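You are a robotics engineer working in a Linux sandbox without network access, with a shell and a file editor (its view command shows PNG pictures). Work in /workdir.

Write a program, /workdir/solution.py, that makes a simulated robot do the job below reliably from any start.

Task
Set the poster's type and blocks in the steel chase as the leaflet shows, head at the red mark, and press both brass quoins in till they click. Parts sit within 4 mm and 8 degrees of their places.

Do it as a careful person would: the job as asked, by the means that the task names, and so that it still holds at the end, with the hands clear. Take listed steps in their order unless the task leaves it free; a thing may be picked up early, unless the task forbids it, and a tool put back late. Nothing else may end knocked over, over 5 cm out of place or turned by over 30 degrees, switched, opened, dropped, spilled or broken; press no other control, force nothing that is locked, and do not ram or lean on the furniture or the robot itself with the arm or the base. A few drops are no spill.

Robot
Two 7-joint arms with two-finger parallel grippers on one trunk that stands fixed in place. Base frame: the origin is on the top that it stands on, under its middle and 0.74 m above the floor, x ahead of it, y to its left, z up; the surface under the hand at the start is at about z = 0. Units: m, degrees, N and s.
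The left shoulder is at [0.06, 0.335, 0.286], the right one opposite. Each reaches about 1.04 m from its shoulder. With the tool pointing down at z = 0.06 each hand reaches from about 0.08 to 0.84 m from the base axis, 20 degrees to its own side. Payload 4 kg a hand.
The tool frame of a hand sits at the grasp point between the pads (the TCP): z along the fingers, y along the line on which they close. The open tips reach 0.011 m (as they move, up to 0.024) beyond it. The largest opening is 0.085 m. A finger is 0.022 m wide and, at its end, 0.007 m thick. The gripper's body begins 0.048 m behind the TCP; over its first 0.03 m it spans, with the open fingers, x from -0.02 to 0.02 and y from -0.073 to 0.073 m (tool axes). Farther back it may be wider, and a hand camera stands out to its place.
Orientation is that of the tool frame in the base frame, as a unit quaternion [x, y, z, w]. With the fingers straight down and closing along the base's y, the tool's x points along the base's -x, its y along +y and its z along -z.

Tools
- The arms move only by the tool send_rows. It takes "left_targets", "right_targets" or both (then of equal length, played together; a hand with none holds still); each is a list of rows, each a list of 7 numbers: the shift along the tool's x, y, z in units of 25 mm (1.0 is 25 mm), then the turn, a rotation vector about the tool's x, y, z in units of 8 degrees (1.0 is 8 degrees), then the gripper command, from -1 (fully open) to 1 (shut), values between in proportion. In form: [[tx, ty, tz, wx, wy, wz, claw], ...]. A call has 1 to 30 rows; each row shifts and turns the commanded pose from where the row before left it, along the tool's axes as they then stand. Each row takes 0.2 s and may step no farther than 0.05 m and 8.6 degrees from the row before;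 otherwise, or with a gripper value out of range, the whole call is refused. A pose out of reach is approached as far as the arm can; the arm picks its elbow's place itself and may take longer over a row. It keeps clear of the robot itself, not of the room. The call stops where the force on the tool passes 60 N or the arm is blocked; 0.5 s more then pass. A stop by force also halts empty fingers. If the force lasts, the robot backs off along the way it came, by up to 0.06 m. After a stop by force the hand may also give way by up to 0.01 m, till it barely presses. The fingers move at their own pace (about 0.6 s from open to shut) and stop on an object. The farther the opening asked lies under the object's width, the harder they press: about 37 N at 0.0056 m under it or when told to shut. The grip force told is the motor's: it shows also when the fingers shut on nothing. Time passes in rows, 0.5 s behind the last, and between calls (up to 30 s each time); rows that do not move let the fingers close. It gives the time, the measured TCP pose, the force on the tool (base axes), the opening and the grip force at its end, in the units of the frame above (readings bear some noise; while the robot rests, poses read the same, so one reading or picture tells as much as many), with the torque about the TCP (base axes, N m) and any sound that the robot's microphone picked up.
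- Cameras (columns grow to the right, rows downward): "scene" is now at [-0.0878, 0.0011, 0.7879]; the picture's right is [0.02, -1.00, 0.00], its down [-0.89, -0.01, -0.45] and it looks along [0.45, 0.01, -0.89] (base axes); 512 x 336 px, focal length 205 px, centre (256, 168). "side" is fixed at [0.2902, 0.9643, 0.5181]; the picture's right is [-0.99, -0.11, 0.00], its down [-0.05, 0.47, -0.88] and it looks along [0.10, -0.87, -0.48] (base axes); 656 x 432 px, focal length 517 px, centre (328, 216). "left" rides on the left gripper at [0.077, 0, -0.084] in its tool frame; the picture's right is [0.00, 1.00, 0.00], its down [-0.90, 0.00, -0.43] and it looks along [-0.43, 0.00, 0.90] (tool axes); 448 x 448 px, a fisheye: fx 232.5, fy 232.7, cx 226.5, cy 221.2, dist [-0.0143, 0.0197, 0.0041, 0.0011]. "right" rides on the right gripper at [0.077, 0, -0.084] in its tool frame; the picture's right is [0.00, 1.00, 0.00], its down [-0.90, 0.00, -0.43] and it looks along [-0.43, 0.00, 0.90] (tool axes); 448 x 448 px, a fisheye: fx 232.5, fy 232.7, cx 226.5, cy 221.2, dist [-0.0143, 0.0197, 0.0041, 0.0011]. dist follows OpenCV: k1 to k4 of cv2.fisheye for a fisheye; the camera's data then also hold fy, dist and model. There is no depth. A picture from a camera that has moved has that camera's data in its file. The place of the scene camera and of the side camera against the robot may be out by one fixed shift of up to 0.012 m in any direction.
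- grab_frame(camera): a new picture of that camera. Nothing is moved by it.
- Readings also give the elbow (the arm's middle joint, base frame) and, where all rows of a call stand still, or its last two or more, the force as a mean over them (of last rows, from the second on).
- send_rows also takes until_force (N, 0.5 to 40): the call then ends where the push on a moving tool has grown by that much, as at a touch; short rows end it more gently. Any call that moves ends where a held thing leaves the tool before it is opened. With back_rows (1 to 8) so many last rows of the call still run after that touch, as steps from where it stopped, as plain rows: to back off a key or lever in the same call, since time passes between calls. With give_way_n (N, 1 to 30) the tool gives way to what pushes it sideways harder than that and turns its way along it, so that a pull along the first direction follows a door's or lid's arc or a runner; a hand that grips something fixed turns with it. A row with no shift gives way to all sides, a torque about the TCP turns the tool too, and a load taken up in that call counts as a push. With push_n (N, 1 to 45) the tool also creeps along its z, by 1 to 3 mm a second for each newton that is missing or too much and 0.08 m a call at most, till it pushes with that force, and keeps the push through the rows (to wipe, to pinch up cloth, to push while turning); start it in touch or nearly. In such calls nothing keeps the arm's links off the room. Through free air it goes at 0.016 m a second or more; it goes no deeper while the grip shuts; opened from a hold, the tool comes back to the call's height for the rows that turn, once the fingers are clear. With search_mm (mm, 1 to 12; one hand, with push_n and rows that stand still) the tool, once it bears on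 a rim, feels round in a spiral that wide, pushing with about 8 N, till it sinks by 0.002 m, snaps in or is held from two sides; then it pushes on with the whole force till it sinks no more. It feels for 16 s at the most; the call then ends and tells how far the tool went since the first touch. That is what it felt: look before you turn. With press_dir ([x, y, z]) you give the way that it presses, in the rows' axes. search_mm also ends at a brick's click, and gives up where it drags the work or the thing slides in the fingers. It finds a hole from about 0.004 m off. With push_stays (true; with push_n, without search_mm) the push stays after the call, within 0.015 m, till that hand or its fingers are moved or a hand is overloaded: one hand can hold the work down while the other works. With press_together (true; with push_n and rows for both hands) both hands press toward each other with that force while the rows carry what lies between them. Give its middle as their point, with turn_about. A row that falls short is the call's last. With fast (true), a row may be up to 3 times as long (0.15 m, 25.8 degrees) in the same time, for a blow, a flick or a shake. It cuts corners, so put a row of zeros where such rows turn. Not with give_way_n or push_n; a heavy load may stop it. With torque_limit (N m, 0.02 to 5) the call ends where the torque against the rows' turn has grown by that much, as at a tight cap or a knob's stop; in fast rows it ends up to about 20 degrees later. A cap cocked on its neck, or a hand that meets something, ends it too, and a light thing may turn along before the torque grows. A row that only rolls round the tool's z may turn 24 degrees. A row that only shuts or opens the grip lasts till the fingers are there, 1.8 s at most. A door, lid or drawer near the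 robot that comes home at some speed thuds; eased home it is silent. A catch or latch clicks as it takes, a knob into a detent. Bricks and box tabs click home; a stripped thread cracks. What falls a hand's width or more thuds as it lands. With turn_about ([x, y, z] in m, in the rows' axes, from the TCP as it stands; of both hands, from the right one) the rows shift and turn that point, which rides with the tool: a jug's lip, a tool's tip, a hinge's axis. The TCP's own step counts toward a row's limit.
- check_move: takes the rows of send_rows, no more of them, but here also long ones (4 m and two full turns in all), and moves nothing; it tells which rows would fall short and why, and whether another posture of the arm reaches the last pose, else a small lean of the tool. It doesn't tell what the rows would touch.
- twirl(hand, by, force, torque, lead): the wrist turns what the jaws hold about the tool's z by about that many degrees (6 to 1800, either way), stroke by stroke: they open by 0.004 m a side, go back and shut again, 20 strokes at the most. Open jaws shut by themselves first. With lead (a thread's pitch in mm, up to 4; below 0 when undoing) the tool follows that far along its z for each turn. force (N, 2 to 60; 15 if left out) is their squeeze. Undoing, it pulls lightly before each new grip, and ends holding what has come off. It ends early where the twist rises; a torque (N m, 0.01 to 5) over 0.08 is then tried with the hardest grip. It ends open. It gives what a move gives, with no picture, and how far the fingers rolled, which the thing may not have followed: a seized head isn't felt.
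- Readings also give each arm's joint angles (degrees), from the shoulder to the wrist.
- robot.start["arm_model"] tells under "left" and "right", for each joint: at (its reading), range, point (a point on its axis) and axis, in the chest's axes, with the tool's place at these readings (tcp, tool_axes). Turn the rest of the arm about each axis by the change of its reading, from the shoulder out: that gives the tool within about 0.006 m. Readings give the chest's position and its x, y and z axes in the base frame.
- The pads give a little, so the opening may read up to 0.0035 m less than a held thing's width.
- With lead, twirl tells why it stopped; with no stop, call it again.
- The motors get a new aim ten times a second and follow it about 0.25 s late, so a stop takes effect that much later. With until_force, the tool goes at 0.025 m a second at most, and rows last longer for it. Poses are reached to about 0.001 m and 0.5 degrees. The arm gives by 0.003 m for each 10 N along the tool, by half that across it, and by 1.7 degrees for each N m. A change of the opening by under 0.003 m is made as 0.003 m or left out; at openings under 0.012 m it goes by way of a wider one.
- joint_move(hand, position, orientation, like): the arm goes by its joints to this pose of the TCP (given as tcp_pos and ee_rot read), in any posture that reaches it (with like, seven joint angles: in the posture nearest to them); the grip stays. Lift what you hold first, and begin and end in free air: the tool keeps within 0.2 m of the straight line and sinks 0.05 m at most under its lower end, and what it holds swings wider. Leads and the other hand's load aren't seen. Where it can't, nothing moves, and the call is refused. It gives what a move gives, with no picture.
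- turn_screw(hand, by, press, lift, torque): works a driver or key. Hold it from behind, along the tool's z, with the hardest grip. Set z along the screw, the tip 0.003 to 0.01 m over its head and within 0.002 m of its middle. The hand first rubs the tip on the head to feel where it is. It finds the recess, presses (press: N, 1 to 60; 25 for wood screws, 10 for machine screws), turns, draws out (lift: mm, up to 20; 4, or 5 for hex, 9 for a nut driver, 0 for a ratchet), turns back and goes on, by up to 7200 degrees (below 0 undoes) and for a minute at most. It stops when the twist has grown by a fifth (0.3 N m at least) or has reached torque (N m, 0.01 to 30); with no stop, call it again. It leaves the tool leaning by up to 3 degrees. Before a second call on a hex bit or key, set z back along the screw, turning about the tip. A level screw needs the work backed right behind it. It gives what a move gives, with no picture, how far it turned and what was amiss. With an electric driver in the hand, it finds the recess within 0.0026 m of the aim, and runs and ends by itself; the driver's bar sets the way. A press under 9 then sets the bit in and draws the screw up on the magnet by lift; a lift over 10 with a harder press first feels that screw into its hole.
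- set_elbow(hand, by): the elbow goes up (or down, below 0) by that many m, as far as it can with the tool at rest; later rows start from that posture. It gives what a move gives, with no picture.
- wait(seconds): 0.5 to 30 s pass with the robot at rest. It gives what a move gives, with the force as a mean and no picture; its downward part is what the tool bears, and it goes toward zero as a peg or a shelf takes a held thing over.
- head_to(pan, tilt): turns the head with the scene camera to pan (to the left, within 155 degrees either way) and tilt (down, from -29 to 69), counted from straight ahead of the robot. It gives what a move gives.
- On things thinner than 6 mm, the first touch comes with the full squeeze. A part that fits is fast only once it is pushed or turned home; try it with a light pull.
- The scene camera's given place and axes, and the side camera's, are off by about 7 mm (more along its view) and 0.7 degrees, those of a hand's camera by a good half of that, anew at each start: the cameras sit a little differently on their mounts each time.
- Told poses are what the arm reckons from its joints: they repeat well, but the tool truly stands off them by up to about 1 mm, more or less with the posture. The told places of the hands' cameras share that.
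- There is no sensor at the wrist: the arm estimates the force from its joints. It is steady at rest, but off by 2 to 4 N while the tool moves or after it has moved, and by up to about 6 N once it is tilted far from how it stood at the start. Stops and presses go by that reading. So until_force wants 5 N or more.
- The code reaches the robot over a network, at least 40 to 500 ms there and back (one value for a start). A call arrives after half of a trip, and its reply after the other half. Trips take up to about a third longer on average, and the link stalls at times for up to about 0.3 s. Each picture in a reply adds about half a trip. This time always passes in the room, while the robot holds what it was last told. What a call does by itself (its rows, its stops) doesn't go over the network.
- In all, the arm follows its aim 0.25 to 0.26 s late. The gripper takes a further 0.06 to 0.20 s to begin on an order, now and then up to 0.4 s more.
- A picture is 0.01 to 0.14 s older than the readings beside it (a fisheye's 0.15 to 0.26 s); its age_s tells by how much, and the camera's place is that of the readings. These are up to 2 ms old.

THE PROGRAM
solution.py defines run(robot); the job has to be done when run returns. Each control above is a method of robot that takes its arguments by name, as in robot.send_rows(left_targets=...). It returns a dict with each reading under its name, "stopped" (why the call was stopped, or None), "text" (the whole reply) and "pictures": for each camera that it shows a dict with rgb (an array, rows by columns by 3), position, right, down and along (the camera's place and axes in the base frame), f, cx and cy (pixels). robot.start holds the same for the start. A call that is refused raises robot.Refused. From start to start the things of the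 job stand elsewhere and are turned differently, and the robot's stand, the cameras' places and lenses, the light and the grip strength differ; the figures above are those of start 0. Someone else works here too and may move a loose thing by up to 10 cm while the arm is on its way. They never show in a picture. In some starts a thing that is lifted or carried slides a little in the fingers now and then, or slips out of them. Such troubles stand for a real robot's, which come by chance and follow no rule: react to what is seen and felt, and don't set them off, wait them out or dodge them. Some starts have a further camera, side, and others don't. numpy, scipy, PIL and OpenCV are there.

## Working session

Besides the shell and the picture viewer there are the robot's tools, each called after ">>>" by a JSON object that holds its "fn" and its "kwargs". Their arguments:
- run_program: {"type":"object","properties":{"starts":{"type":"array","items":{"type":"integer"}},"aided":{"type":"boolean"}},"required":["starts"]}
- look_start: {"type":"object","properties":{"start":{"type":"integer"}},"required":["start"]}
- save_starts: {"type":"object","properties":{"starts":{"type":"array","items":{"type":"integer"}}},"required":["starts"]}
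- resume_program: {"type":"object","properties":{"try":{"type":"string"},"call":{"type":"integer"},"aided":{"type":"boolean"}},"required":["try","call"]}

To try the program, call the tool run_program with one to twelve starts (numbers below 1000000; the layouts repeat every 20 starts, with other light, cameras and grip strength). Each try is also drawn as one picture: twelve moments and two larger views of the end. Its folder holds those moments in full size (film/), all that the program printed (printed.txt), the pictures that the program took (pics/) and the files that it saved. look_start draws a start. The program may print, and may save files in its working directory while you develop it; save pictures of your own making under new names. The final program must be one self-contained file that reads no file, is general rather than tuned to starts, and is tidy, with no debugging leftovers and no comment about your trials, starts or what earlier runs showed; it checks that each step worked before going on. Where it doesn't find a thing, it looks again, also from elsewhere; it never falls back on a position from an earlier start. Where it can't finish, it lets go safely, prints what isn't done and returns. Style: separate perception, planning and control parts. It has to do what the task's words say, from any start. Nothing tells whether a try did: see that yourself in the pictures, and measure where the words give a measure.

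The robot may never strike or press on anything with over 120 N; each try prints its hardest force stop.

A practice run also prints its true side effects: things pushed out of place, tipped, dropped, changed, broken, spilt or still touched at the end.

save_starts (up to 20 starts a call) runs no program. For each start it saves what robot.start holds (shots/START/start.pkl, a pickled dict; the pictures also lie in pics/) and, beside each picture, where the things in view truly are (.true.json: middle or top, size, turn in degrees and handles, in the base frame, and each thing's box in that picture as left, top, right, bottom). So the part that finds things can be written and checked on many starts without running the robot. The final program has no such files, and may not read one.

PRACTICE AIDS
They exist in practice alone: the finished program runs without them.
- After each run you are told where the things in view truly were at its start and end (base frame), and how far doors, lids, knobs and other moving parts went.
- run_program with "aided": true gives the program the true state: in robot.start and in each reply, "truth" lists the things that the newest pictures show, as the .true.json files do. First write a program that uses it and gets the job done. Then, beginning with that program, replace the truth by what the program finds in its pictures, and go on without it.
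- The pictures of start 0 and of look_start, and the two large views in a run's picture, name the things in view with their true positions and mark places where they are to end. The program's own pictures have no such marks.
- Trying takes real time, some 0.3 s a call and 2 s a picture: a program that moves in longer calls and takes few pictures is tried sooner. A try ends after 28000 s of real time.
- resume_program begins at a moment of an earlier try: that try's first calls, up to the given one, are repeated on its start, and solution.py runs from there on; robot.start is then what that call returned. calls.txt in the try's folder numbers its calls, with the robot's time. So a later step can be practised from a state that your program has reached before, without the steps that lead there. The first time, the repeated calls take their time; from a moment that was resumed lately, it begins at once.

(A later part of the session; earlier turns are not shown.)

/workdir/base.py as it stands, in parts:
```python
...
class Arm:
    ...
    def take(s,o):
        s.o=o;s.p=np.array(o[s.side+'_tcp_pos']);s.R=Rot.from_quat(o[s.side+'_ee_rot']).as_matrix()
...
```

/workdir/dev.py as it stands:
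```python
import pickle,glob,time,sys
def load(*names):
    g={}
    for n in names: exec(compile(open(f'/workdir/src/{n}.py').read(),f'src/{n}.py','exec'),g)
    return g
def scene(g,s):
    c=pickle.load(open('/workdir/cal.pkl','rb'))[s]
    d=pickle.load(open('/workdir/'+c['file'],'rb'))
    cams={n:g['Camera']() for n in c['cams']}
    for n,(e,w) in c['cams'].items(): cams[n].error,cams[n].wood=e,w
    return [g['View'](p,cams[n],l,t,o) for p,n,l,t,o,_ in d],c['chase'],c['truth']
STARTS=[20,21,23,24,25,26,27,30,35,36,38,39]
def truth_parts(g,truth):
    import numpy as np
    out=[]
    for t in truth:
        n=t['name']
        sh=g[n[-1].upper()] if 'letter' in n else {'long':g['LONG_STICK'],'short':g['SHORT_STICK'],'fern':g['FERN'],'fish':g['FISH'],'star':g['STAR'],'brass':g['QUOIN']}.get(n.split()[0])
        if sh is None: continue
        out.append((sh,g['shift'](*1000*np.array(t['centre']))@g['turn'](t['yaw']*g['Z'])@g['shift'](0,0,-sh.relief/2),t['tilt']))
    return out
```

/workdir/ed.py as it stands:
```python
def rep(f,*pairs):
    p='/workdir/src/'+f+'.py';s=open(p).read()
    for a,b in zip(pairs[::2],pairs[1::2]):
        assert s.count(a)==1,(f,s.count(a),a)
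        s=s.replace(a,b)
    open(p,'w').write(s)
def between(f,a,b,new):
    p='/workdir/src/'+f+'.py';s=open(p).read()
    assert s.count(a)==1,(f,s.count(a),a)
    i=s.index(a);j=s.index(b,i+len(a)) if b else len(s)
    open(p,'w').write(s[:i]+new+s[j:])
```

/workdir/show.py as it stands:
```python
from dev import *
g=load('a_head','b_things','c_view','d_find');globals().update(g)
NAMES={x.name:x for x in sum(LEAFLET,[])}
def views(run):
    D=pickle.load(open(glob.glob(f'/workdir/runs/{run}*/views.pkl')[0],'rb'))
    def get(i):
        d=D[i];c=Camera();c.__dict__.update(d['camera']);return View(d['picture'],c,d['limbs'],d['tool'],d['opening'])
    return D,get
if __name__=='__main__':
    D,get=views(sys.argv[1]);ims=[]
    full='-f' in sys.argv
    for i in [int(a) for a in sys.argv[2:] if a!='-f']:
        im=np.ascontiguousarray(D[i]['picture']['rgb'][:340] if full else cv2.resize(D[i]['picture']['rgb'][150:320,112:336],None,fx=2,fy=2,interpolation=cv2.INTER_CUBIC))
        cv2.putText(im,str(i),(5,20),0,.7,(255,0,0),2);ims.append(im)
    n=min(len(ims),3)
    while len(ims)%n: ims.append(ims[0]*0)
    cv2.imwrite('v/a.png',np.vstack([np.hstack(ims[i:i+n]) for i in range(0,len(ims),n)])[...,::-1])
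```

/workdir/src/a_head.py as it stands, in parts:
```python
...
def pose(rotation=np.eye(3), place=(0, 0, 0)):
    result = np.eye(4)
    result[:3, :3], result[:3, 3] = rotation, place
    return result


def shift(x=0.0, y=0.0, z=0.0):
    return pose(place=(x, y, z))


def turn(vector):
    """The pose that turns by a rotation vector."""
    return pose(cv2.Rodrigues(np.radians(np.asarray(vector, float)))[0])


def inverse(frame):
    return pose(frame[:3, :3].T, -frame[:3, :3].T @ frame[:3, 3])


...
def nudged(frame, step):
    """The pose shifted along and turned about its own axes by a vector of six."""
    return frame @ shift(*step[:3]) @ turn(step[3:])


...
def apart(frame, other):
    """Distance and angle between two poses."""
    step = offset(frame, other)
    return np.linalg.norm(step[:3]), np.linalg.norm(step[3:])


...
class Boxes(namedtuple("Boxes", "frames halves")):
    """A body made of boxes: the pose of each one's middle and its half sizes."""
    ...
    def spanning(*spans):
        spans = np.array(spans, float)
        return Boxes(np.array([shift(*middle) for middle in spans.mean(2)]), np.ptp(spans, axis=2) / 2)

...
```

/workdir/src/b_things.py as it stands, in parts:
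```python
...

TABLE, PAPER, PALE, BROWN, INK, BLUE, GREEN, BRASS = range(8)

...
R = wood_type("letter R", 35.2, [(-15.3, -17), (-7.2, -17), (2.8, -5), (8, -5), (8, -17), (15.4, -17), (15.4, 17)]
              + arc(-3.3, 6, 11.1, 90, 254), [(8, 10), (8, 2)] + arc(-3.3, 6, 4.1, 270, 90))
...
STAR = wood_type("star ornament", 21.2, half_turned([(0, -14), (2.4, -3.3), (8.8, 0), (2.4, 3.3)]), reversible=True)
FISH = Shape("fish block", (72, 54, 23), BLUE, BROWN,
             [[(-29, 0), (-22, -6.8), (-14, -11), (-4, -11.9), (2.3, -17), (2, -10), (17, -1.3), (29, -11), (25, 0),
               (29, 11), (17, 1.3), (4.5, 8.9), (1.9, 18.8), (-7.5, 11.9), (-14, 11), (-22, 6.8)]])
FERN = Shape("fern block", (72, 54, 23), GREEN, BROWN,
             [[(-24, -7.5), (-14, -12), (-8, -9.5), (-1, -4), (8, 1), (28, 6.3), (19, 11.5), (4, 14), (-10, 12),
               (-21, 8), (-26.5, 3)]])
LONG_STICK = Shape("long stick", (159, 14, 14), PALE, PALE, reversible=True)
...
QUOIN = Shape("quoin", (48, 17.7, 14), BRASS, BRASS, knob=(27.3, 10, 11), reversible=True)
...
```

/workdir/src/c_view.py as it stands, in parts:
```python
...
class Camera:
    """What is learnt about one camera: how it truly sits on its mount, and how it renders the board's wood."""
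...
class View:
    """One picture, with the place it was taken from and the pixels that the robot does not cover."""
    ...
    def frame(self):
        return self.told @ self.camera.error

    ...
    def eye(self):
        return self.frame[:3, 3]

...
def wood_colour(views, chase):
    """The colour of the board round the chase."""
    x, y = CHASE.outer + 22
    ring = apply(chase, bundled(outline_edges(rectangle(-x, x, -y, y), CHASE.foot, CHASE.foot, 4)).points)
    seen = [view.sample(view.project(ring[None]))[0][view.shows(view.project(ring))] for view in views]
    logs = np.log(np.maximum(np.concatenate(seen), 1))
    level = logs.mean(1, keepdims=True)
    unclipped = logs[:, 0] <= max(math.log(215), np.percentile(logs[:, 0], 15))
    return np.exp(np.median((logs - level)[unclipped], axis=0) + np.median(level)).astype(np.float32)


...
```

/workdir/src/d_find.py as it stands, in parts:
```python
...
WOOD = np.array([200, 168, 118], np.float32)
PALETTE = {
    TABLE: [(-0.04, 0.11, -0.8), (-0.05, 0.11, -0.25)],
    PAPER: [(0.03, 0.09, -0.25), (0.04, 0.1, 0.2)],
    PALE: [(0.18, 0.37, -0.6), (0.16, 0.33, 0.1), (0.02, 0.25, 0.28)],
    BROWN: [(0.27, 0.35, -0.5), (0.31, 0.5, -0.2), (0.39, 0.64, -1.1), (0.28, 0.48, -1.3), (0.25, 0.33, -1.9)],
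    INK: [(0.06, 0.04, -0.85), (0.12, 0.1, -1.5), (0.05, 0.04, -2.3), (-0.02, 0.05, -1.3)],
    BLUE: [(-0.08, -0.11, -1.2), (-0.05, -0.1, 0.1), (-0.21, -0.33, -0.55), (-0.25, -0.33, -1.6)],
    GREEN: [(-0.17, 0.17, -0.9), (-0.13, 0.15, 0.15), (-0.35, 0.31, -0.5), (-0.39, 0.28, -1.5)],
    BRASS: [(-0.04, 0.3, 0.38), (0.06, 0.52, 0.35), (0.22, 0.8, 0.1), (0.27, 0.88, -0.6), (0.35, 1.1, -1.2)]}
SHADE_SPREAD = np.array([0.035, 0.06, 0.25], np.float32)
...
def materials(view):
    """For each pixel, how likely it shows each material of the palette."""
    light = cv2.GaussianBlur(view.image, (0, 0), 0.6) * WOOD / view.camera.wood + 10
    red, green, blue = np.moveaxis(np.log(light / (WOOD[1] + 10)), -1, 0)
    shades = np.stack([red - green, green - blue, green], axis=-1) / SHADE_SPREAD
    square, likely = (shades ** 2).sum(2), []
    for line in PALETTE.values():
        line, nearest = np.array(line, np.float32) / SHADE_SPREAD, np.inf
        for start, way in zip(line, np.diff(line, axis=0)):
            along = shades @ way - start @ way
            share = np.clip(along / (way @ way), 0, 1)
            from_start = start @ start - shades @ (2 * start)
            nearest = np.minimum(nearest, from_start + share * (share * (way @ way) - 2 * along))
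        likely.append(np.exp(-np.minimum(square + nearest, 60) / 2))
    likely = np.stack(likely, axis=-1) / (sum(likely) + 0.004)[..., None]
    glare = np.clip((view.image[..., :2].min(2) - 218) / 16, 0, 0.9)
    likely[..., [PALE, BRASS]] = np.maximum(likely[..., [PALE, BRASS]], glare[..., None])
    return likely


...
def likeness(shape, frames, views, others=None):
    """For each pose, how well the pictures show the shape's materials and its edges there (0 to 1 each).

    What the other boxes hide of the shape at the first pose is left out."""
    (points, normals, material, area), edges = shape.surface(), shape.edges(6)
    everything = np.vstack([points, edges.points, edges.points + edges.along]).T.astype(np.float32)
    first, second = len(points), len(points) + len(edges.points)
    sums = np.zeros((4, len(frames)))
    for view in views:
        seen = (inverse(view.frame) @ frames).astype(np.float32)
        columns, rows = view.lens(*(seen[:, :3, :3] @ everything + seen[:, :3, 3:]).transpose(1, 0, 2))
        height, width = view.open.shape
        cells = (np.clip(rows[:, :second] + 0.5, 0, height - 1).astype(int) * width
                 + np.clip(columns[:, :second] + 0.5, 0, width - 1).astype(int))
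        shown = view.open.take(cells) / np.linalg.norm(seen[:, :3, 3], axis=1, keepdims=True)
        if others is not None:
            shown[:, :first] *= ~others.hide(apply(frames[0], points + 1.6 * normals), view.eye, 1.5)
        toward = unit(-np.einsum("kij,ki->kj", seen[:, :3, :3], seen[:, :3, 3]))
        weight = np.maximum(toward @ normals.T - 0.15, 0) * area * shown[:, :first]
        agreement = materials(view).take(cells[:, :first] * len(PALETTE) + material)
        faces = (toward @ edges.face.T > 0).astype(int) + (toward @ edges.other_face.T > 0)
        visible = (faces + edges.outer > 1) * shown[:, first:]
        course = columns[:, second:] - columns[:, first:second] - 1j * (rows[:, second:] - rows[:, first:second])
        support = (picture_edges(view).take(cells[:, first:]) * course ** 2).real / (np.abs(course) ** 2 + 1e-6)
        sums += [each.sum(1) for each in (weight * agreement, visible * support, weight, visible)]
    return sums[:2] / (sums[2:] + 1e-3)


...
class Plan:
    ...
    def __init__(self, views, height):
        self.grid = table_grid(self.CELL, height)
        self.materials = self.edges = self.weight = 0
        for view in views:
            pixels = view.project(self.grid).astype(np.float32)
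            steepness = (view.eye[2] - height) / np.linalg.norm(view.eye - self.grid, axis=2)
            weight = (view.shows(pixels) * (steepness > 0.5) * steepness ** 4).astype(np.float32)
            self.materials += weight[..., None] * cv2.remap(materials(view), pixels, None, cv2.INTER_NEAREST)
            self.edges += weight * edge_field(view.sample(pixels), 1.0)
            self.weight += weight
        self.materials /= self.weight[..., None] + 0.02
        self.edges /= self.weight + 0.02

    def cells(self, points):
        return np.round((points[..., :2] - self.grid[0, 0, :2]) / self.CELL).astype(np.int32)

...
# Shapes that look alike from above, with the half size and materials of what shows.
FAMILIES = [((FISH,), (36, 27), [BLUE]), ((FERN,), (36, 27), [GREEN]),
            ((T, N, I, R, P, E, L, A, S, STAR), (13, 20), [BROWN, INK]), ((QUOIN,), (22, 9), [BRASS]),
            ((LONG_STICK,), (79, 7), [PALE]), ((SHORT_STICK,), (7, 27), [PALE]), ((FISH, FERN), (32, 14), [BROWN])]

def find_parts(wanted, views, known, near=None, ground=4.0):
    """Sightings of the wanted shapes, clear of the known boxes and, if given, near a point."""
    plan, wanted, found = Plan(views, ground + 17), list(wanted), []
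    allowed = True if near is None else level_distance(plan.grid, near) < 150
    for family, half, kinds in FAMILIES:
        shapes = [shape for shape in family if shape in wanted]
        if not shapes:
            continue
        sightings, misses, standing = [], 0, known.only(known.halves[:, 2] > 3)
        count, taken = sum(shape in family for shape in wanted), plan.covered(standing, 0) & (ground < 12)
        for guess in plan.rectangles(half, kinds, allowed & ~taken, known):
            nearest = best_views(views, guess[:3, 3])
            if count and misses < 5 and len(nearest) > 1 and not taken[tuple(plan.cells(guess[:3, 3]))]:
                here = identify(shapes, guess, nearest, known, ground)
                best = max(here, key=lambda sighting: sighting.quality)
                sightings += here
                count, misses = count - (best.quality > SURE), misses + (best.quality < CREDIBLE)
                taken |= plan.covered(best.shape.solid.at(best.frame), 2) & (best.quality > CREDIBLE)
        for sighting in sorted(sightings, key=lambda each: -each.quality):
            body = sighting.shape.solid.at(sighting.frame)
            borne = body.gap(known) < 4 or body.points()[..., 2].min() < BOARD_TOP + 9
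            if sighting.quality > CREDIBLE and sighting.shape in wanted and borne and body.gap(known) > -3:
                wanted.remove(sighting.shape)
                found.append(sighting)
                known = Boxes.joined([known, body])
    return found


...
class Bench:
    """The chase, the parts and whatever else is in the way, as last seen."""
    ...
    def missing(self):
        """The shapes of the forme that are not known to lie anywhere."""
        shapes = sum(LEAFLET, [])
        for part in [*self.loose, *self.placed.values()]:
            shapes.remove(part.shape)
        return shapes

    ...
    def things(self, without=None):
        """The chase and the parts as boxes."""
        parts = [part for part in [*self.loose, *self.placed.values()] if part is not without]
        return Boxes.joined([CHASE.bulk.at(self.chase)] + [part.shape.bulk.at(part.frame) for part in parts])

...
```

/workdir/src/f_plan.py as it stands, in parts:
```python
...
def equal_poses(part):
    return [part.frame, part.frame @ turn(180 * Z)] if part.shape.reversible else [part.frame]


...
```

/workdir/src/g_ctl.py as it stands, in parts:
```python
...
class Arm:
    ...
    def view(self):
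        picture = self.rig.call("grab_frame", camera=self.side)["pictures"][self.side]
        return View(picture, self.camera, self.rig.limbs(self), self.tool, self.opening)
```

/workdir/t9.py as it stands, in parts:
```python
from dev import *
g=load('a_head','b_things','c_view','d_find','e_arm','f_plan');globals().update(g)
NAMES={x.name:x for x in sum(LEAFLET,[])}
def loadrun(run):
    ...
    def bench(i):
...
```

View /workdir/v/a.png

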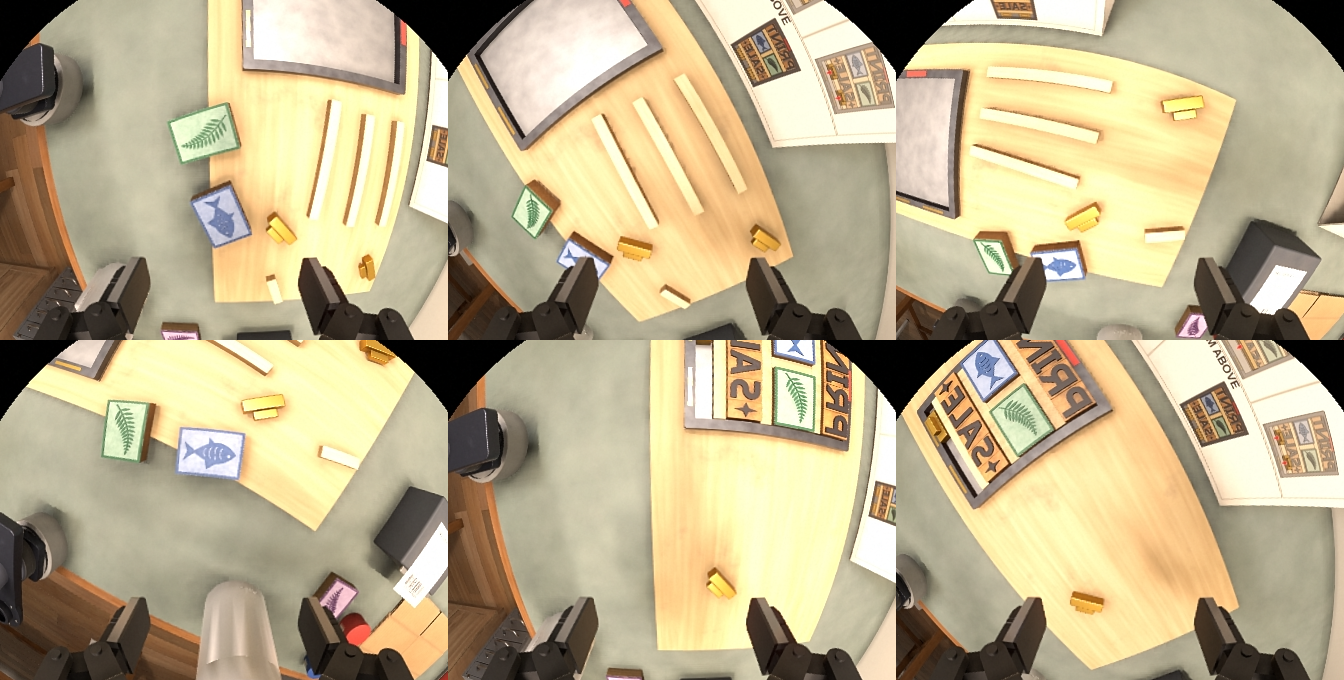

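```bash
cd /workdir && cat > t18.py <<'EOF'
from t9 import *
import json
np.set_printoptions(precision=2,suppress=True,linewidth=150)
MOUNT=pose(Rotation.from_matrix(np.array([[0,1,0],[-.9028,0,-.43],[-.43,0,.9028]]).T).as_matrix(),(77,0,-84))
LIMBS=[((0,0,25),(0,0,300),55)]+[(np.array((60,y,25.)),np.array((60,y,500.)),55) for y in (-335,335)]
def frompics(run,nums,side,cam):
    V=[]
    for n in nums:
        n=f'{n:03d}_{side}'
        d=json.load(open(f'runs/{run}/pics/{n}.json'));d['rgb']=cv2.imread(f'runs/{run}/pics/{n}.png')[...,::-1].copy()
        v=View(d,cam,[]);V.append(View(d,cam,LIMBS,v.told@inverse(MOUNT)))
    return V
def s80():
    ch=shift(370,80,10.3)@turn(-90*Z);R,Lc=Camera(),Camera()
    R.error=nudged(np.eye(4),[1.3,-1.4,-4.7,-.6,0,0]);Lc.error=nudged(np.eye(4),[1.7,-1.8,-3.8,-.2,-.3,0])
    VR=frompics('022_start80',[11,14,18,22,25,29,32,36,39],'right',R);R.wood=wood_colour(VR[:3],ch)
    ln=sorted(int(f.split('/')[-1][:3]) for f in glob.glob('runs/022_start80/pics/*_left.png'))[1:10]
    VL=frompics('022_start80',ln,'left',Lc);Lc.wood=wood_colour(VL[:3],ch)
    V2=frompics('022_start80',[629,632,635,638,641,644,647],'right',R)
    return VR+VL,V2,ch
COL=np.array([[120,140,130],[255,255,255],[220,190,130],[130,70,30],[0,0,0],[40,80,255],[0,180,0],[255,0,255],[0,255,255]],np.float32)
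def paint(m): return np.clip((m@COL[:m.shape[-1]])/np.maximum(m.sum(-1,keepdims=True),1),0,255).astype(np.uint8)
if __name__=='__main__':
    V,V2,ch=s80();print(V[0].camera.wood,V[-1].camera.wood)
    ims=[paint(materials(v).astype(np.float32))[:340] for v in (V[5],V[6],V2[1])]
    cv2.imwrite('v/a.png',np.hstack(ims)[...,::-1])
    v=V[6];print(v.image[60:80:3,262],v.image[30:120:15,320])
    for d in sorted(glob.glob('runs/02[02]_*/bench.pkl')): print(d[5:-10],[c['wood'].round().astype(int).tolist() for c in pickle.load(open(d,'rb'))['cams'].values()])
EOF
python3 t18.py
```

```text
[279.25 218.95 148.13] [273.59 213.11 139.3 ]
[[254. 252. 129.]
 [255. 255. 138.]
 [255. 253. 149.]
 [109.  69.   1.]
 [255. 255. 153.]
 [255. 255. 164.]
 [241. 205. 133.]] [[255. 255. 191.]
 [255. 255. 192.]
 [253. 253. 193.]
 [255. 255. 192.]
 [255. 255. 192.]
 [247. 205. 138.]]
020_start52 [[191, 161, 113], [196, 159, 106]]
020_start53 [[231, 194, 133], [221, 193, 139]]
020_start55 [[240, 189, 121], [248, 193, 124]]
020_start58 [[190, 155, 107], [195, 162, 113]]
020_start59 [[185, 149, 98], [189, 172, 122]]
020_start60 [[196, 160, 113], [226, 185, 127]]
020_start62 [[193, 156, 106], [189, 153, 102]]
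020_start68 [[212, 178, 125], [206, 169, 118]]
022_start81 [[245, 191, 126], [259, 203, 132]]
022_start82 [[221, 188, 135], [227, 189, 142]]
022_start83 [[219, 187, 136], [230, 198, 140]]
022_start84 [[226, 181, 123], [215, 180, 125]]
022_start85 [[182, 154, 117], [194, 162, 121]]
022_start86 [[271, 204, 134], [272, 213, 140]]
022_start87 [[212, 184, 130], [229, 201, 146]]
```

View /workdir/v/a.png

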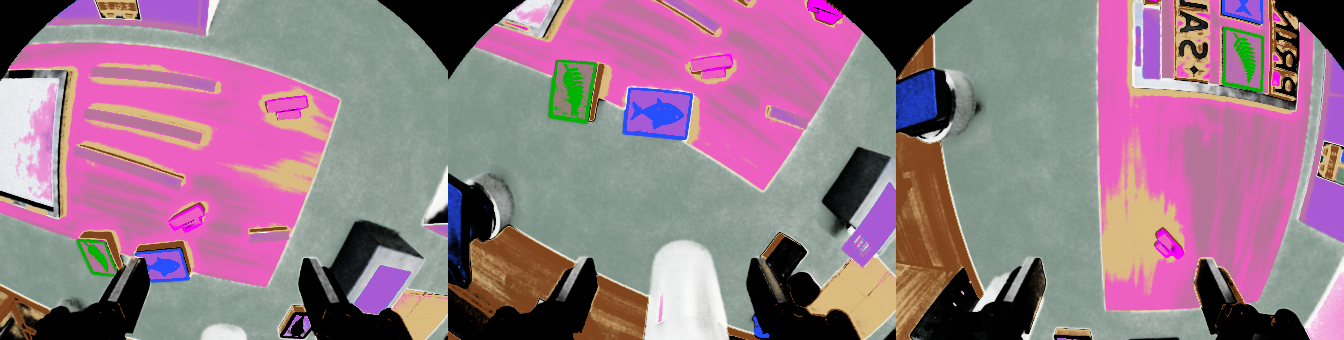

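```bash
cd /workdir && cat > t19.py <<'EOF'
from t18 import *
target=float(sys.argv[1]);pat=sys.argv[2]
t0=time.time();nb=0;n=0
for d in sorted(glob.glob(f'runs/{pat}*/bench.pkl')):
    run=d.split('/')[1];D,get,bench=loadrun(run);i=next(i for i,x in enumerate(D) if x['state']);b0=bench(i)
    cams={};V=[]
    for k in range(1,i):
        x=D[k]
        if x['tool'] is None: continue
        key=id(x['camera'])
        if key not in cams: cams[key]=(Camera(),[]);cams[key][0].error=x['camera']['error']
        gain=target/x['camera']['wood'][1] if target else 1
        v=View(dict(x['picture'],rgb=np.clip(x['picture']['rgb']*float(gain),0,255).round()),cams[key][0],x['limbs'],x['tool'],x['opening']);V.append(v);cams[key][1].append(v)
    del D
    for c,vs in cams.values(): c.wood=wood_colour(vs[:3],b0.chase)
    b=Bench(b0.chase,V);F=find_parts(b.missing(),V,b.things());bad=[]
    for p in b0.loose:
        c=[min(apart(p.frame,f) for f in equal_poses(x)) for x in map(b.grounded,F) if x.shape is p.shape]
        c=[(apart(p.frame,x.frame)[0],min(apart(p.frame,f)[1] for f in equal_poses(x))) for x in map(b.grounded,F) if x.shape is p.shape]
        if not c or min(c)[0]>5 or min(c)[1]>12: bad.append((p.shape.name,np.round(min(c)).tolist() if c else None))
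    nb+=len(bad);n+=1
    if bad or np.abs(b.board_half-b0.board_half).max()>8: print(run,len(F),[c.wood.round().tolist() for c,_ in cams.values()][0],(b.board_half-b0.board_half).round(),bad,flush=True)
print(target,n,'runs',nb,'bad',round(time.time()-t0))
EOF
(OMP_NUM_THREADS=1 python3 t19.py 225 '02[02]' > o1.txt 2>&1 &) ; OMP_NUM_THREADS=1 python3 t19.py 245 '02[02]' > o2.txt 2>&1; sleep 20; cat o1.txt o2.txt
```

```text
020_start52 17 [279.0, 218.0, 140.0] [-1. -1.] [('quoin', None), ('quoin', None)]
020_start55 17 [280.0, 217.0, 139.0] [ 0. -1.] [('quoin', [133.0, 131.0])]
020_start58 18 [270.0, 221.0, 151.0] [0. 0.] [('quoin', [129.0, 3.0]), ('long stick', [56.0, 9.0])]
020_start59 18 [253.0, 225.0, 156.0] [ 0. -0.] [('quoin', [93.0, 23.0]), ('long stick', [58.0, 3.0]), ('short stick', [291.0, 59.0])]
020_start62 17 [277.0, 218.0, 143.0] [-1. -1.] [('quoin', None), ('quoin', None)]
020_start68 17 [271.0, 220.0, 150.0] [-1. -1.] [('quoin', None), ('quoin', None)]
022_start83 18 [268.0, 225.0, 152.0] [-1. -2.] [('quoin', [155.0, 130.0])]
022_start84 18 [270.0, 222.0, 149.0] [-1. -1.] [('quoin', [121.0, 65.0])]
225.0 15 runs 14 bad 348
020_start52 15 [255.0, 242.0, 163.0] [0. 1.] [('fish block', None), ('fern block', None), ('quoin', None), ('quoin', None)]
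020_start53 18 [276.0, 239.0, 167.0] [0. 0.] [('quoin', [188.0, 26.0])]
020_start55 14 [255.0, 239.0, 160.0] [1. 3.] [('fish block', None), ('fern block', None), ('letter I', [320.0, 90.0]), ('quoin', None), ('quoin', None), ('short stick', None)]
020_start58 17 [285.0, 234.0, 160.0] [0. 0.] [('quoin', None), ('quoin', None)]
020_start59 18 [271.0, 240.0, 166.0] [ 0. -0.] [('quoin', [93.0, 23.0])]
020_start60 15 [255.0, 244.0, 171.0] [-99.   1.] [('fish block', None), ('fern block', None), ('quoin', None), ('quoin', None), ('long stick', [22.0, 1.0]), ('long stick', [62.0, 3.0])]
020_start62 17 [292.0, 230.0, 151.0] [-1. -1.] [('quoin', None), ('quoin', None)]
020_start68 16 [255.0, 243.0, 171.0] [0. 0.] [('fish block', None), ('quoin', None), ('quoin', None)]
022_start81 12 [255.0, 243.0, 167.0] [-93.   0.] [('fish block', None), ('fern block', None), ('letter S', None), ('quoin', [500.0, 73.0]), ('quoin', [429.0, 120.0]), ('long stick', [58.0, 4.0]), ('long stick', [116.0, 2.0]), ('short stick', None)]
022_start82 17 [288.0, 236.0, 173.0] [0. 0.] [('quoin', [146.0, 164.0]), ('quoin', [164.0, 149.0]), ('long stick', [58.0, 3.0])]
022_start83 18 [284.0, 238.0, 161.0] [-1. -2.] [('quoin', [155.0, 130.0])]
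022_start84 16 [254.0, 243.0, 170.0] [0. 0.] [('fern block', None), ('quoin', None), ('quoin', None)]
022_start85 17 [287.0, 234.0, 171.0] [ 0. -0.] [('quoin', None), ('quoin', None)]
022_start86 14 [255.0, 247.0, 168.0] [-1. -1.] [('fish block', None), ('fern block', None), ('quoin', None), ('quoin', None), ('long stick', [58.0, 3.0]), ('short stick', [122.0, 53.0])]
022_start87 19 [274.0, 239.0, 171.0] [ 0. -2.] [('quoin', [83.0, 84.0]), ('short stick', [456.0, 46.0])]
245.0 15 runs 50 bad 557
```

```bash
cd /workdir && cat > e1.py <<'EOF'
from ed import *
rep('b_things','TABLE, PAPER, PALE, BROWN, INK, BLUE, GREEN, BRASS = range(8)','TABLE, PAPER, BROWN, INK, PALE, BLUE, GREEN, BRASS, GLARE = MATERIALS = range(9)')
rep('d_find','''    PALE: [(0.18, 0.37, -0.6), (0.16, 0.33, 0.1), (0.02, 0.25, 0.28)],
''','',
'''    BLUE: [(-0.08''','''    PALE: [(0.18, 0.37, -0.6), (0.16, 0.33, 0.1), (0.17, 0.34, 0.6), (0.02, 0.25, 0.28)],
    BLUE: [(-0.08''',
'''    BRASS: [(-0.04, 0.3, 0.38), (0.06, 0.52, 0.35), (0.22, 0.8, 0.1), (0.27, 0.88, -0.6), (0.35, 1.1, -1.2)]}''',
'''    BRASS: [(-0.04, 0.3, 0.38), (0.06, 0.52, 0.35), (0.17, 0.54, 0.3), (0.22, 0.8, 0.1), (0.27, 0.88, -0.6),
            (0.35, 1.1, -1.2)]}''',
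'''    """For each pixel, how likely it shows each material of the palette."""
    light = cv2.GaussianBlur(view.image, (0, 0), 0.6) * WOOD / view.camera.wood + 10
    red, green, blue = np.moveaxis(np.log(light / (WOOD[1] + 10)), -1, 0)
''','''    """For each pixel, the chance in per cent that it shows each material. Burnt-out colours get the wood's hue."""
    light = cv2.GaussianBlur(view.image, (0, 0), 0.6) / view.camera.wood
    burnt = np.clip((np.minimum.accumulate(view.image, axis=2) - 218) / 16, 0, 1)
    for channel in (1, 0):
        light[..., channel] += burnt[..., channel] * np.maximum(light[..., channel + 1] - light[..., channel], 0)
    red, green, blue = np.moveaxis(np.log((light * WOOD + 10) / (WOOD[1] + 10)), -1, 0)
''',
'''    likely = np.stack(likely, axis=-1) / (sum(likely) + 0.004)[..., None]
    glare = np.clip((view.image[..., :2].min(2) - 218) / 16, 0, 0.9)
    likely[..., [PALE, BRASS]] = np.maximum(likely[..., [PALE, BRASS]], glare[..., None])
    return likely
''','''    total = sum(likely) + 0.004
    return np.stack([100 * each / total for each in likely] + [90 * burnt[..., 1]], axis=-1).round().astype(np.uint8)
''',
'''        agreement = materials(view).take(cells[:, :first] * len(PALETTE) + material)
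''','''        own, glare = (materials(view).take(cells[:, :first] * len(MATERIALS) + kind) for kind in (material, GLARE))
        agreement = np.maximum(own, glare * may_glare) / 100
''',
'''    sums = np.zeros((4, len(frames)))
''','''    sums, may_glare = np.zeros((4, len(frames))), ~np.isin(material, (BROWN, INK))
''',
'''        self.materials /= self.weight[..., None] + 0.02''','''        self.materials /= 100 * (self.weight[..., None] + 0.02)''',
'''FAMILIES = [((FISH,), (36, 27), [BLUE]), ((FERN,), (36, 27), [GREEN]),
            ((T, N, I, R, P, E, L, A, S, STAR), (13, 20), [BROWN, INK]), ((QUOIN,), (22, 9), [BRASS]),
''','''FAMILIES = [((FISH,), (36, 27), [BLUE, GLARE]), ((FERN,), (36, 27), [GREEN, GLARE]),
            ((T, N, I, R, P, E, L, A, S, STAR), (13, 20), [BROWN, INK]), ((QUOIN,), (22, 9), [BRASS, GLARE]),
''')
EOF
python3 e1.py; sed -i 's/^COL=.*/COL=np.array([[120,140,130],[255,255,255],[130,70,30],[0,0,0],[220,190,130],[40,80,255],[0,180,0],[255,0,255],[0,255,255]],np.float32)/; s/materials(v).astype(np.float32))/materials(v)[...,:8].astype(np.float32)\/100)/; /for d in sorted/d; /v=V\[6\]/d' t18.py; cat >> t18.py <<'EOF'
    b=Bench(ch,V);t=time.time();F=find_parts(b.missing(),V,b.things());print(time.time()-t,len(F),[(x.shape.name,round(float(x.quality),2)) for x in F])
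    print([(x.shape.name,round(float(x.quality),2)) for x in find_parts([QUOIN],V2,Boxes.spanning(((260,480),(-10,170),(0,36))))])
    import resource;print(resource.getrusage(0).ru_maxrss//1024)
EOF
python3 t18.py
```

```text
[279.25 218.95 148.13] [273.59 213.11 139.3 ]
15.515514850616455 19 [('fish block', 0.94), ('fern block', 0.85), ('letter L', 0.88), ('letter T', 0.86), ('letter N', 0.83), ('letter A', 0.83), ('letter S', 0.82), ('letter P', 0.81), ('star ornament', 0.81), ('star ornament', 0.8), ('letter E', 0.78), ('letter I', 0.77), ('letter R', 0.74), ('quoin', 0.91), ('quoin', 0.9), ('long stick', 0.97), ('long stick', 0.95), ('long stick', 0.94), ('short stick', 0.91)]
[('quoin', 0.91)]
333
```

View /workdir/v/a.png

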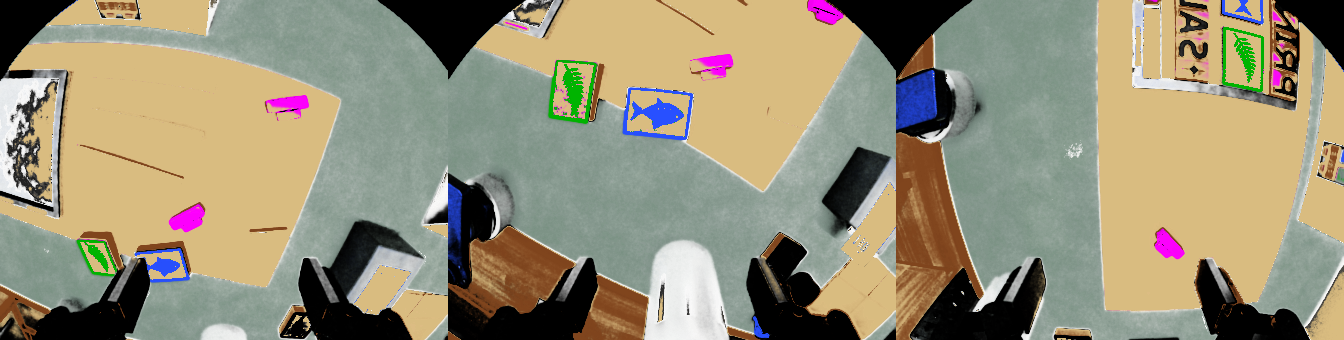

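```bash
cd /workdir && export OMP_NUM_THREADS=1; (python3 t19.py 225 '02[02]' > o1.txt 2>&1; python3 t19.py 0 '0[12][0278]_' >> o1.txt 2>&1) & (python3 t19.py 240 '02[02]' > o2.txt 2>&1; python3 t19.py 120 '02[02]' >> o2.txt 2>&1; python3 t2.py | cut -c1-150 >> o2.txt); wait; cat o1.txt o2.txt
```

```text
Still running in the background as job /tmp/bash_jobs.1000/fab4c0dccf63 (pid 17121).
```

```bash
cd /workdir && cat o1.txt o2.txt
```

```text
020_start55 19 [280.0, 217.0, 139.0] [-1.  0.] [('letter I', [320.0, 90.0])]
225.0 15 runs 1 bad 296
017_start44 19 [234.0, 196.0, 143.0] [-1. -1.] [('long stick', [9.0, 17.0])]
017_start45 19 [246.0, 201.0, 139.0] [-2. -0.] [('star ornament', [0.0, 180.0]), ('long stick', [7.0, 13.0])]
018_start45 19 [243.0, 199.0, 138.0] [-2.  0.] [('long stick', [8.0, 0.0])]
018_start55 18 [250.0, 193.0, 124.0] [-0. -0.] [('star ornament', [124.0, 110.0]), ('letter I', [320.0, 91.0])]
018_start56 19 [197.0, 166.0, 115.0] [-1. -0.] [('long stick', [6.0, 2.0]), ('long stick', [5.0, 10.0])]
018_start57 19 [206.0, 179.0, 132.0] [-1. -1.] [('long stick', [6.0, 3.0])]
0.0 31 runs 9 bad 658
020_start55 18 [255.0, 236.0, 156.0] [1. 2.] [('letter I', [320.0, 90.0]), ('short stick', None)]
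020_start60 18 [255.0, 239.0, 168.0] [-99.  -0.] [('quoin', [188.0, 16.0]), ('long stick', [14.0, 2.0]), ('long stick', [59.0, 4.0])]
022_start84 18 [254.0, 239.0, 166.0] [ 0. -1.] [('fern block', None)]
022_start86 15 [255.0, 244.0, 165.0] [-20.   0.] [('fish block', None), ('quoin', None), ('quoin', None), ('long stick', [58.0, 3.0]), ('short stick', [122.0, 53.0])]
240.0 15 runs 11 bad 377
020_start55 19 [152.0, 120.0, 79.0] [ 0. -2.] [('letter I', [320.0, 90.0])]
022_start86 17 [144.0, 122.0, 82.0] [1. 1.] [('letter A', None), ('letter N', None)]
120.0 15 runs 3 bad 322
20 19 t 32.3 n 24 minq [(0.74, 'letter R'), (0.75, 'star ornament')] [1.6 0.4 1.3] []
21 19 t 20.7 n 19 minq [(0.85, 'letter R'), (0.86, 'letter E')] [1.2 0.2 0.4] []
23 19 t 20.3 n 19 minq [(0.78, 'letter E'), (0.8, 'letter R')] [1.1 0.4 0.8] [('long stick', 4.4, 0, 2, 0, 0.93)]
24 19 t 19.5 n 19 minq [(0.77, 'letter R'), (0.78, 'letter E')] [1.  0.3 0.9] []
25 19 t 19.0 n 19 minq [(0.79, 'star ornament'), (0.81, 'letter E')] [1.8 0.2 0.9] []
26 19 t 16.0 n 19 minq [(0.77, 'letter I'), (0.83, 'letter P')] [1.1 0.3 0.7] []
27 19 t 28.0 n 28 minq [(0.66, 'long stick'), (0.68, 'letter S')] [1.7 0.2 1. ] [('fish block', 5.0, 1, 4, 0, 0.82)]
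30 19 t 15.9 n 19 minq [(0.75, 'letter S'), (0.81, 'fern block')] [1.2 0.2 0.4] []
35 19 t 16.3 n 19 minq [(0.79, 'letter R'), (0.81, 'star ornament')] [0.9 0.2 0.5] []
36 19 t 16.5 n 19 minq [(0.76, 'letter I'), (0.8, 'fern block')] [1.2 0.1 0.6] []
38 19 t 15.8 n 19 minq [(0.83, 'letter R'), (0.83, 'letter P')] [1.1 0.3 1.1] []
39 19 t 20.8 n 21 minq [(0.73, 'star ornament'), (0.73, 'letter E')] [1.  0.3 0.9] [('long stick', 3.7, 0, 1, 0, 0.92)]
```

```bash
cd /workdir && sed -n 1,60p runs/020_start55/log.txt | grep -v "creep\|width\|chase" | cut -c1-220; cat > t20.py <<'EOF'
from t18 import *
out=[]
for d in sorted(glob.glob('runs/0[12][0278]_*')):
    r=[]
    for side in ('left','right'):
        fs=sorted(glob.glob(d+f'/pics/*_{side}.png'))[1:12]
        if not fs: continue
        px=np.concatenate([cv2.imread(f)[...,::-1].reshape(-1,3) for f in fs]);r.append(np.percentile(px,99.97,axis=0).astype(int).tolist())
    out.append((np.min(r) if r else 999,d[5:],r))
for o in sorted(out)[:8]: print(o)
for run in ('017_start44','018_start56'):
    D,get,bench=loadrun(run);i=next(i for i,x in enumerate(D) if x['state']);b0=bench(i);V=[get(k) for k in range(1,i)]
    b=Bench(b0.chase,V);F=find_parts(b.missing(),V,b.things())
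    for L_ in (b0.loose,map(b.grounded,F)):
        print([(round(float(x.quality),2),x.frame[:3,3].round(),x.frame[2,:3]) for x in L_ if x.shape is LONG_STICK])
EOF
python3 t20.py
```

```text
27 cal [370.2, 30.5, 10.3] [-3.5, 2.1, 1.0, -0.1, 0.2, 0.1] [1.0, 1.0, 1.0]
62   elbow 0.061
66 cal [370.5, 30.1, 10.8] [1.4, -1.0, 8.9, 0.6, 0.2, -0.3] [0.99, 1.0, 1.0]
71   elbow 0.031
90 find v 18 18 of 19 [('letter R', 0.77, [94.0, 182.0, 9.0], 1.0), ('letter E', 0.79, [408.0, 350.0, 16.0], 1.0), ('letter S', 0.8, [211.0, 197.0, 13.0], 1.0)]
110   recheck v 19 letter T (0.91, [0.9, 0.0, -0.3, 0.1, 0.2, 0.8])
110 PICK # 66 letter T left cost 10.7 at [432.0, 479.0, 14.0] lean 11.0 roll -7.0 goal False
119   inhand v 20 (0.96, [1.0, -0.1, -0.3, -0.1, 0.8, 0.2])
126   push 0 from [1.1, -11.9, 0.0, -0.0, 0.0, 0.0]
137   inspect v 22 letter T (0.92, [-0.3, 0.2, -0.6, 0.0, 0.3, -0.0])
137 SEATED # 87 letter T [0.1, 0.0, -0.5, 0.0, 0.3, 0.0] steps 3 cpu 27 MB 403
144   recheck v 23 letter N (0.9, [0.0, 0.2, -0.0, 0.2, -0.0, 0.5])
144 PICK # 90 letter N left cost 5.8 at [466.0, 256.0, 16.0] lean 0.0 roll 45.0 goal False
152   inhand v 24 (0.96, [-0.0, 0.3, -0.1, 0.0, -0.0, -0.0])
159   push 0 from [-0.6, -11.4, 0.0, -0.0, 0.0, 0.1]
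163   elbow 0.045
173   inspect v 26 letter N (0.91, [-0.2, 0.2, -0.2, -0.0, 0.5, -0.3])
173 SEATED # 112 letter N [-0.1, 0.1, -0.2, -0.0, 0.5, -0.3] steps 3 cpu 27 MB 440
178   recheck v 27 letter I (0.78, [-0.2, -0.8, -1.6, 179.9, -0.0, -0.4])
183   recheck v 28 letter I (0.81, [-0.2, 1.4, -1.0, 0.4, -0.0, 0.3])
183 PICK # 118 letter I left cost 68.0 at [543.0, 437.0, 10.0] lean 15.0 roll -37.0 goal [464.0, 440.0, 16.0]
191   inhand v 29 (0.9, [-3.0, -3.7, 1.6, 0.1, 0.1, -1.1])
202   recheck v 30 letter I (0.75, [-0.3, 1.5, -0.9, -179.7, 0.3, -0.1])
208   recheck v 31 letter I (0.78, [-0.1, 0.8, -1.7, 179.0, -0.1, 0.0])
216   recheck v 32 letter I (0.78, [-0.1, 0.7, -1.4, -179.9, 0.2, -0.2])
216 DRAG # 137 letter I
230   press 7 [456.7, 414.9, 51.1] F [3.0, 2.0, 1.0] False
238 find v 35 3 of 4 [('star ornament', 0.78, [456.0, 417.0, 17.0], -0.0), ('letter E', 0.86, [407.0, 350.0, 16.0], 1.0), ('star ornament', 0.9, [474.0, 337.0, 16.0], 1.0)]
238   inspect v 35 letter I ('LOST', [0.14, 0.09])
238 find v 35 0 of 1 []
238 find v 35 0 of 1 []
238 EVERYWHERE # 153 ['letter I']
299   elbow 0.125
301 find v 49 17 of 17 [('letter R', 0.79, [94.0, 182.0, 9.0], 1.0), ('letter E', 0.81, [408.0, 350.0, 16.0], 1.0), ('letter I', 0.81, [226.0, 407.0, 15.0], 1.0)]
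325   recheck v 50 letter I (0.83, [-1.6, -1.0, 0.2, -0.2, 0.2, -0.9])
325 PICK # 203 letter I left cost 31.3 at [224.0, 407.0, 15.0] lean 30.0 roll -1.0 goal [433.0, 265.0, 17.0]
333   inhand v 51 (0.88, [0.0, 0.0, -0.1, 0.1, 1.7, 0.1])
341   recheck v 52 letter I (0.88, [1.1, 0.2, -0.1, 0.0, 0.2, -0.7])
341 PICK # 216 letter I left cost 8.0 at [434.0, 264.0, 16.0] lean 0.0 roll 19.0 goal False
(np.int64(210), '018_start59', [[241, 227, 210], [255, 255, 255]])
(np.int64(210), '020_start59', [[240, 227, 210], [255, 255, 255]])
(np.int64(215), '017_start50', [[240, 222, 215], [255, 245, 232]])
(np.int64(215), '018_start50', [[240, 223, 215], [255, 242, 227]])
(np.int64(215), '018_start57', [[215, 223, 229], [255, 255, 255]])
(np.int64(220), '017_start51', [[227, 225, 220], [255, 255, 255]])
(np.int64(220), '022_start85', [[225, 220, 226], [255, 255, 254]])
(np.int64(221), '020_start62', [[240, 231, 221], [255, 247, 223]])
[(0.95, array([ 431., -180.,   13.]), array([ 0., -0.,  1.])), (0.89, array([ 376., -167.,   15.]), array([0.06, 0.03, 1.  ])), (0.73, array([ 311., -185.,    6.]), array([0.1 , 0.27, 0.96]))]
[(0.96, array([ 314., -180.,   13.]), array([0., 0., 1.])), (0.95, array([ 431., -180.,   13.]), array([ 0., -0.,  1.])), (0.9, array([ 376., -168.,   13.]), array([ 0., -0.,  1.]))]
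[(0.92, array([ 363., -232.,    7.]), array([0.03, 0.01, 1.  ])), (0.89, array([ 424., -232.,    8.]), array([ 0.01, -0.18,  0.98])), (0.88, array([ 513., -165.,    9.]), array([ 0.04, -0.07,  1.  ]))]
[(0.91, array([ 363., -233.,   13.]), array([0., 0., 1.])), (0.87, array([ 513., -165.,    9.]), array([ 0.04, -0.07,  1.  ])), (0.87, array([ 422., -232.,   13.]), array([0., 0., 1.]))]
```

```bash
cd /workdir && python3 - <<'EOF'
from ed import *
rep('d_find','''                sightings += here
''','''                sightings += [(each.quality + 0.1 * best.frame[2, 2], each) for each in here]
''',
'''        for sighting in sorted(sightings, key=lambda each: -each.quality):
            body =''','''        for _, sighting in sorted(sightings, key=lambda each: -each[0]):
            body =''',
'''    """Sightings of the wanted shapes, clear of the known boxes and, if given, near a point."""''',
'''    """Sightings of the wanted shapes, clear of the known boxes and, if given, near a point.

    Where two things might be the same part, the one that shows its face is believed."""''')
rep('c_view','''    return np.exp(np.median((logs - level)[unclipped], axis=0) + np.median(level)).astype(np.float32)
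''','''    red, green, blue = np.exp(np.median((logs - level)[unclipped], axis=0) + np.median(level))
    return np.array([max(red, 1.17 * green) if red > 245 else red, green, blue], np.float32)
''')
EOF
grep -B5 -A3 NOROOM runs/022_start8[24]/log.txt | grep -v "creep\|width" | cut -d/ -f3 | cut -c9-170; grep -h -B1 REROUTED runs/022*/log.txt | grep -v '^--' | cut -c1-100; awk '$1>=975 && $1<=1130' runs/022_start83/log.txt | cut -c1-170
```

```text
961   recheck v 99 long stick (0.99, [1.1, 0.7, -0.3, 0.0, 0.5, -0.2])
961 PICK # 568 long stick left cost 7.7 at [422.0, -229.0, 13.0] lean 0.0 roll 29.0 goal False
970   inhand v 100 (0.93, [-5.6, -0.3, 5.1, 0.0, -1.6, -0.2])
970 NOROOM long stick
975   inhand v 101 (0.93, [5.3, 0.5, -7.0, -0.0, 1.8, 0.4])
983   recheck v 102 long stick (0.99, [-0.1, -0.4, -0.3, -0.0, -0.4, -0.2])
983 PICK # 584 long stick left cost 7.4 at [418.0, 206.0, 13.0] lean 0.0 roll 24.0 goal False
992   inhand v 103 (0.95, [-5.6, -0.4, 4.6, 0.0, -1.3, -0.2])
992 NOROOM long stick
998   inhand v 104 (0.94, [5.3, 0.4, -6.2, -0.0, 1.6, 0.4])
1008   recheck v 105 long stick (0.98, [-0.6, 0.1, -0.3, -0.0, -0.2, -0.1])

390   recheck v 50 short stick (0.86, [0.4, -0.3, -0.1, -0.0, -0.4, -1.6])
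390 PICK # 263 short stick right cost 12.5 at [463.0, -293.0, 14.0] lean 0.0 roll 5.0 goal False
399   inhand v 51 (0.93, [4.4, -0.2, -3.9, -0.1, 0.5, 0.1])
399 NOROOM short stick
404   inhand v 52 (0.99, [-1.4, 0.0, -0.1, 0.1, 0.5, -0.1])
411   recheck v 53 short stick (0.82, [-1.6, -0.1, -0.2, 0.0, -0.4, -0.1])
234   inhand v 34 (0.92, [7.3, 0.2, -4.4, -0.0, 9.8, -0.0])
234 REROUTED # 157 52.5 [426.0, 454.0, 17.0]
207   inhand v 28 (0.76, [-0.1, 1.2, -3.3, 9.7, -0.0, 0.0])
207 REROUTED # 128 49.9 [490.0, 379.0, 17.0]
824   inhand v 97 (0.94, [-0.1, -1.1, -3.3, -7.6, 0.0, 0.0])
824 REROUTED # 557 63.4 [486.0, -174.0, 14.0]
942   inhand v 105 (0.97, [-0.4, -2.7, -7.5, -6.9, -0.0, -0.1])
942 REROUTED # 636 54.0 [486.0, -145.0, 14.0]
1073   inhand v 110 (1.0, [0.0, -5.8, 5.2, 30.5, -0.0, 0.0])
1073 REROUTED # 633 127.9 [400.0, -194.0, 15.0]
269   inhand v 34 (0.8, [0.1, -2.7, -2.6, -18.5, -0.1, 0.0])
269 REROUTED # 154 inf [486.0, 307.0, 22.0]
194   inhand v 28 (0.88, [0.2, 4.3, -9.3, -23.2, 0.0, 0.0])
194 REROUTED # 124 43.2 [442.0, 381.0, 17.0]
738   inhand v 95 (1.0, [5.3, -0.0, -5.2, 0.0, 18.1, 0.0])
738 REROUTED # 531 inf [397.0, 149.0, 19.0]
1051   inhand v 114 (0.95, [-0.2, 1.0, -0.1, -6.2, -0.1, 0.1])
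1051 REROUTED # 658 127.3 [486.0, -438.0, 15.0]
976   creep [-0.0, -0.3, 0.5] F [-1.0, 1.0, 0.0]
978   creep [-0.4, 0.1, -0.4] F [-1.0, -1.0, 0.0]
980   # 574 send_rows  HEARD snap
982   press 32 [281.2, 122.0, 51.2] F [-3.0, -1.0, 0.0] True
985 SEATED # 577 quoin [0.4, -0.7, 0.0, -0.0, 0.0, 0.2] steps 2 cpu 97 MB 504
992   recheck v 103 quoin (0.9, [-0.7, -0.2, 0.2, -0.1, -2.4, 0.2])
992 PICK # 580 quoin right cost 109.4 at [313.0, -369.0, 13.0] lean 20.0 roll -20.0 goal [370.0, -95.0, 15.0]
996   # 582 send_rows stopped in row 3 (right hand): the force on the tool changed by as much as was asked; the commanded pose now lies on the 
996   creep [-1.0, 0.3, -20.4] F [-2.0, 1.0, 0.0]
996 SETBACK # 582 the fingers met something
1015 find v 106 1 of 1 [('quoin', 0.89, [313.0, -369.0, 13.0], 0.0)]
1023   recheck v 107 quoin (0.86, [-0.4, -0.0, 0.4, 0.1, 0.0, -0.0])
1023 PICK # 596 quoin right cost 109.5 at [313.0, -369.0, 13.0] lean 32.0 roll 6.0 goal [341.0, -95.0, 15.0]
1029 SETBACK # 599 the arm fell short
1045 find v 110 1 of 1 [('quoin', 0.85, [313.0, -369.0, 13.0], 0.0)]
1053   recheck v 111 quoin (0.81, [0.4, -0.0, 0.2, -0.4, -1.1, -0.2])
1053 PICK # 613 quoin right cost 119.3 at [313.0, -369.0, 13.0] lean 44.0 roll -1.0 goal [341.0, -95.0, 15.0]
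1058 SETBACK # 615 the arm fell short
1075 find v 114 1 of 1 [('quoin', 0.87, [313.0, -369.0, 11.0], 0.0)]
1075 DRAG # 626 quoin
1088   creep [0.2, -0.5, -0.1] F [-1.0, -0.0, 1.0]
1095   press 7 [316.9, -335.5, 50.3] F [-1.0, -1.0, 0.0] False
1110 find v 117 1 of 1 [('quoin', 0.84, [315.0, -346.0, 15.0], -0.1)]
1116   recheck v 118 quoin (0.79, [-0.3, -0.1, -0.2, -0.5, 1.8, -0.1])
1116 PICK # 645 quoin right cost 65.2 at [315.0, -346.0, 15.0] lean 15.0 roll 22.0 goal [370.0, -95.0, 15.0]
1121   creep [0.0, 0.1, 0.0] F [-1.0, 0.0, 0.0]
1124   width 0.1 err [-0.1, 0.3, 0.1, -0.2, -0.1, 0.1]
1128   inhand v 119 (0.99, [-0.2, -2.1, 3.9, 0.2, -0.1, 0.1])
```

```bash
cd /workdir && python3 show.py 022_start83 103 104 107 111 114 118 -f && cp v/a.png v/b.png && python3 show.py 022_start82 100 101 103 -f && python3 -c "
import cv2,numpy as np
cv2.imwrite('v/a.png',np.vstack([cv2.imread('v/b.png'),cv2.imread('v/a.png')]))"
```

```text
(no output)
```

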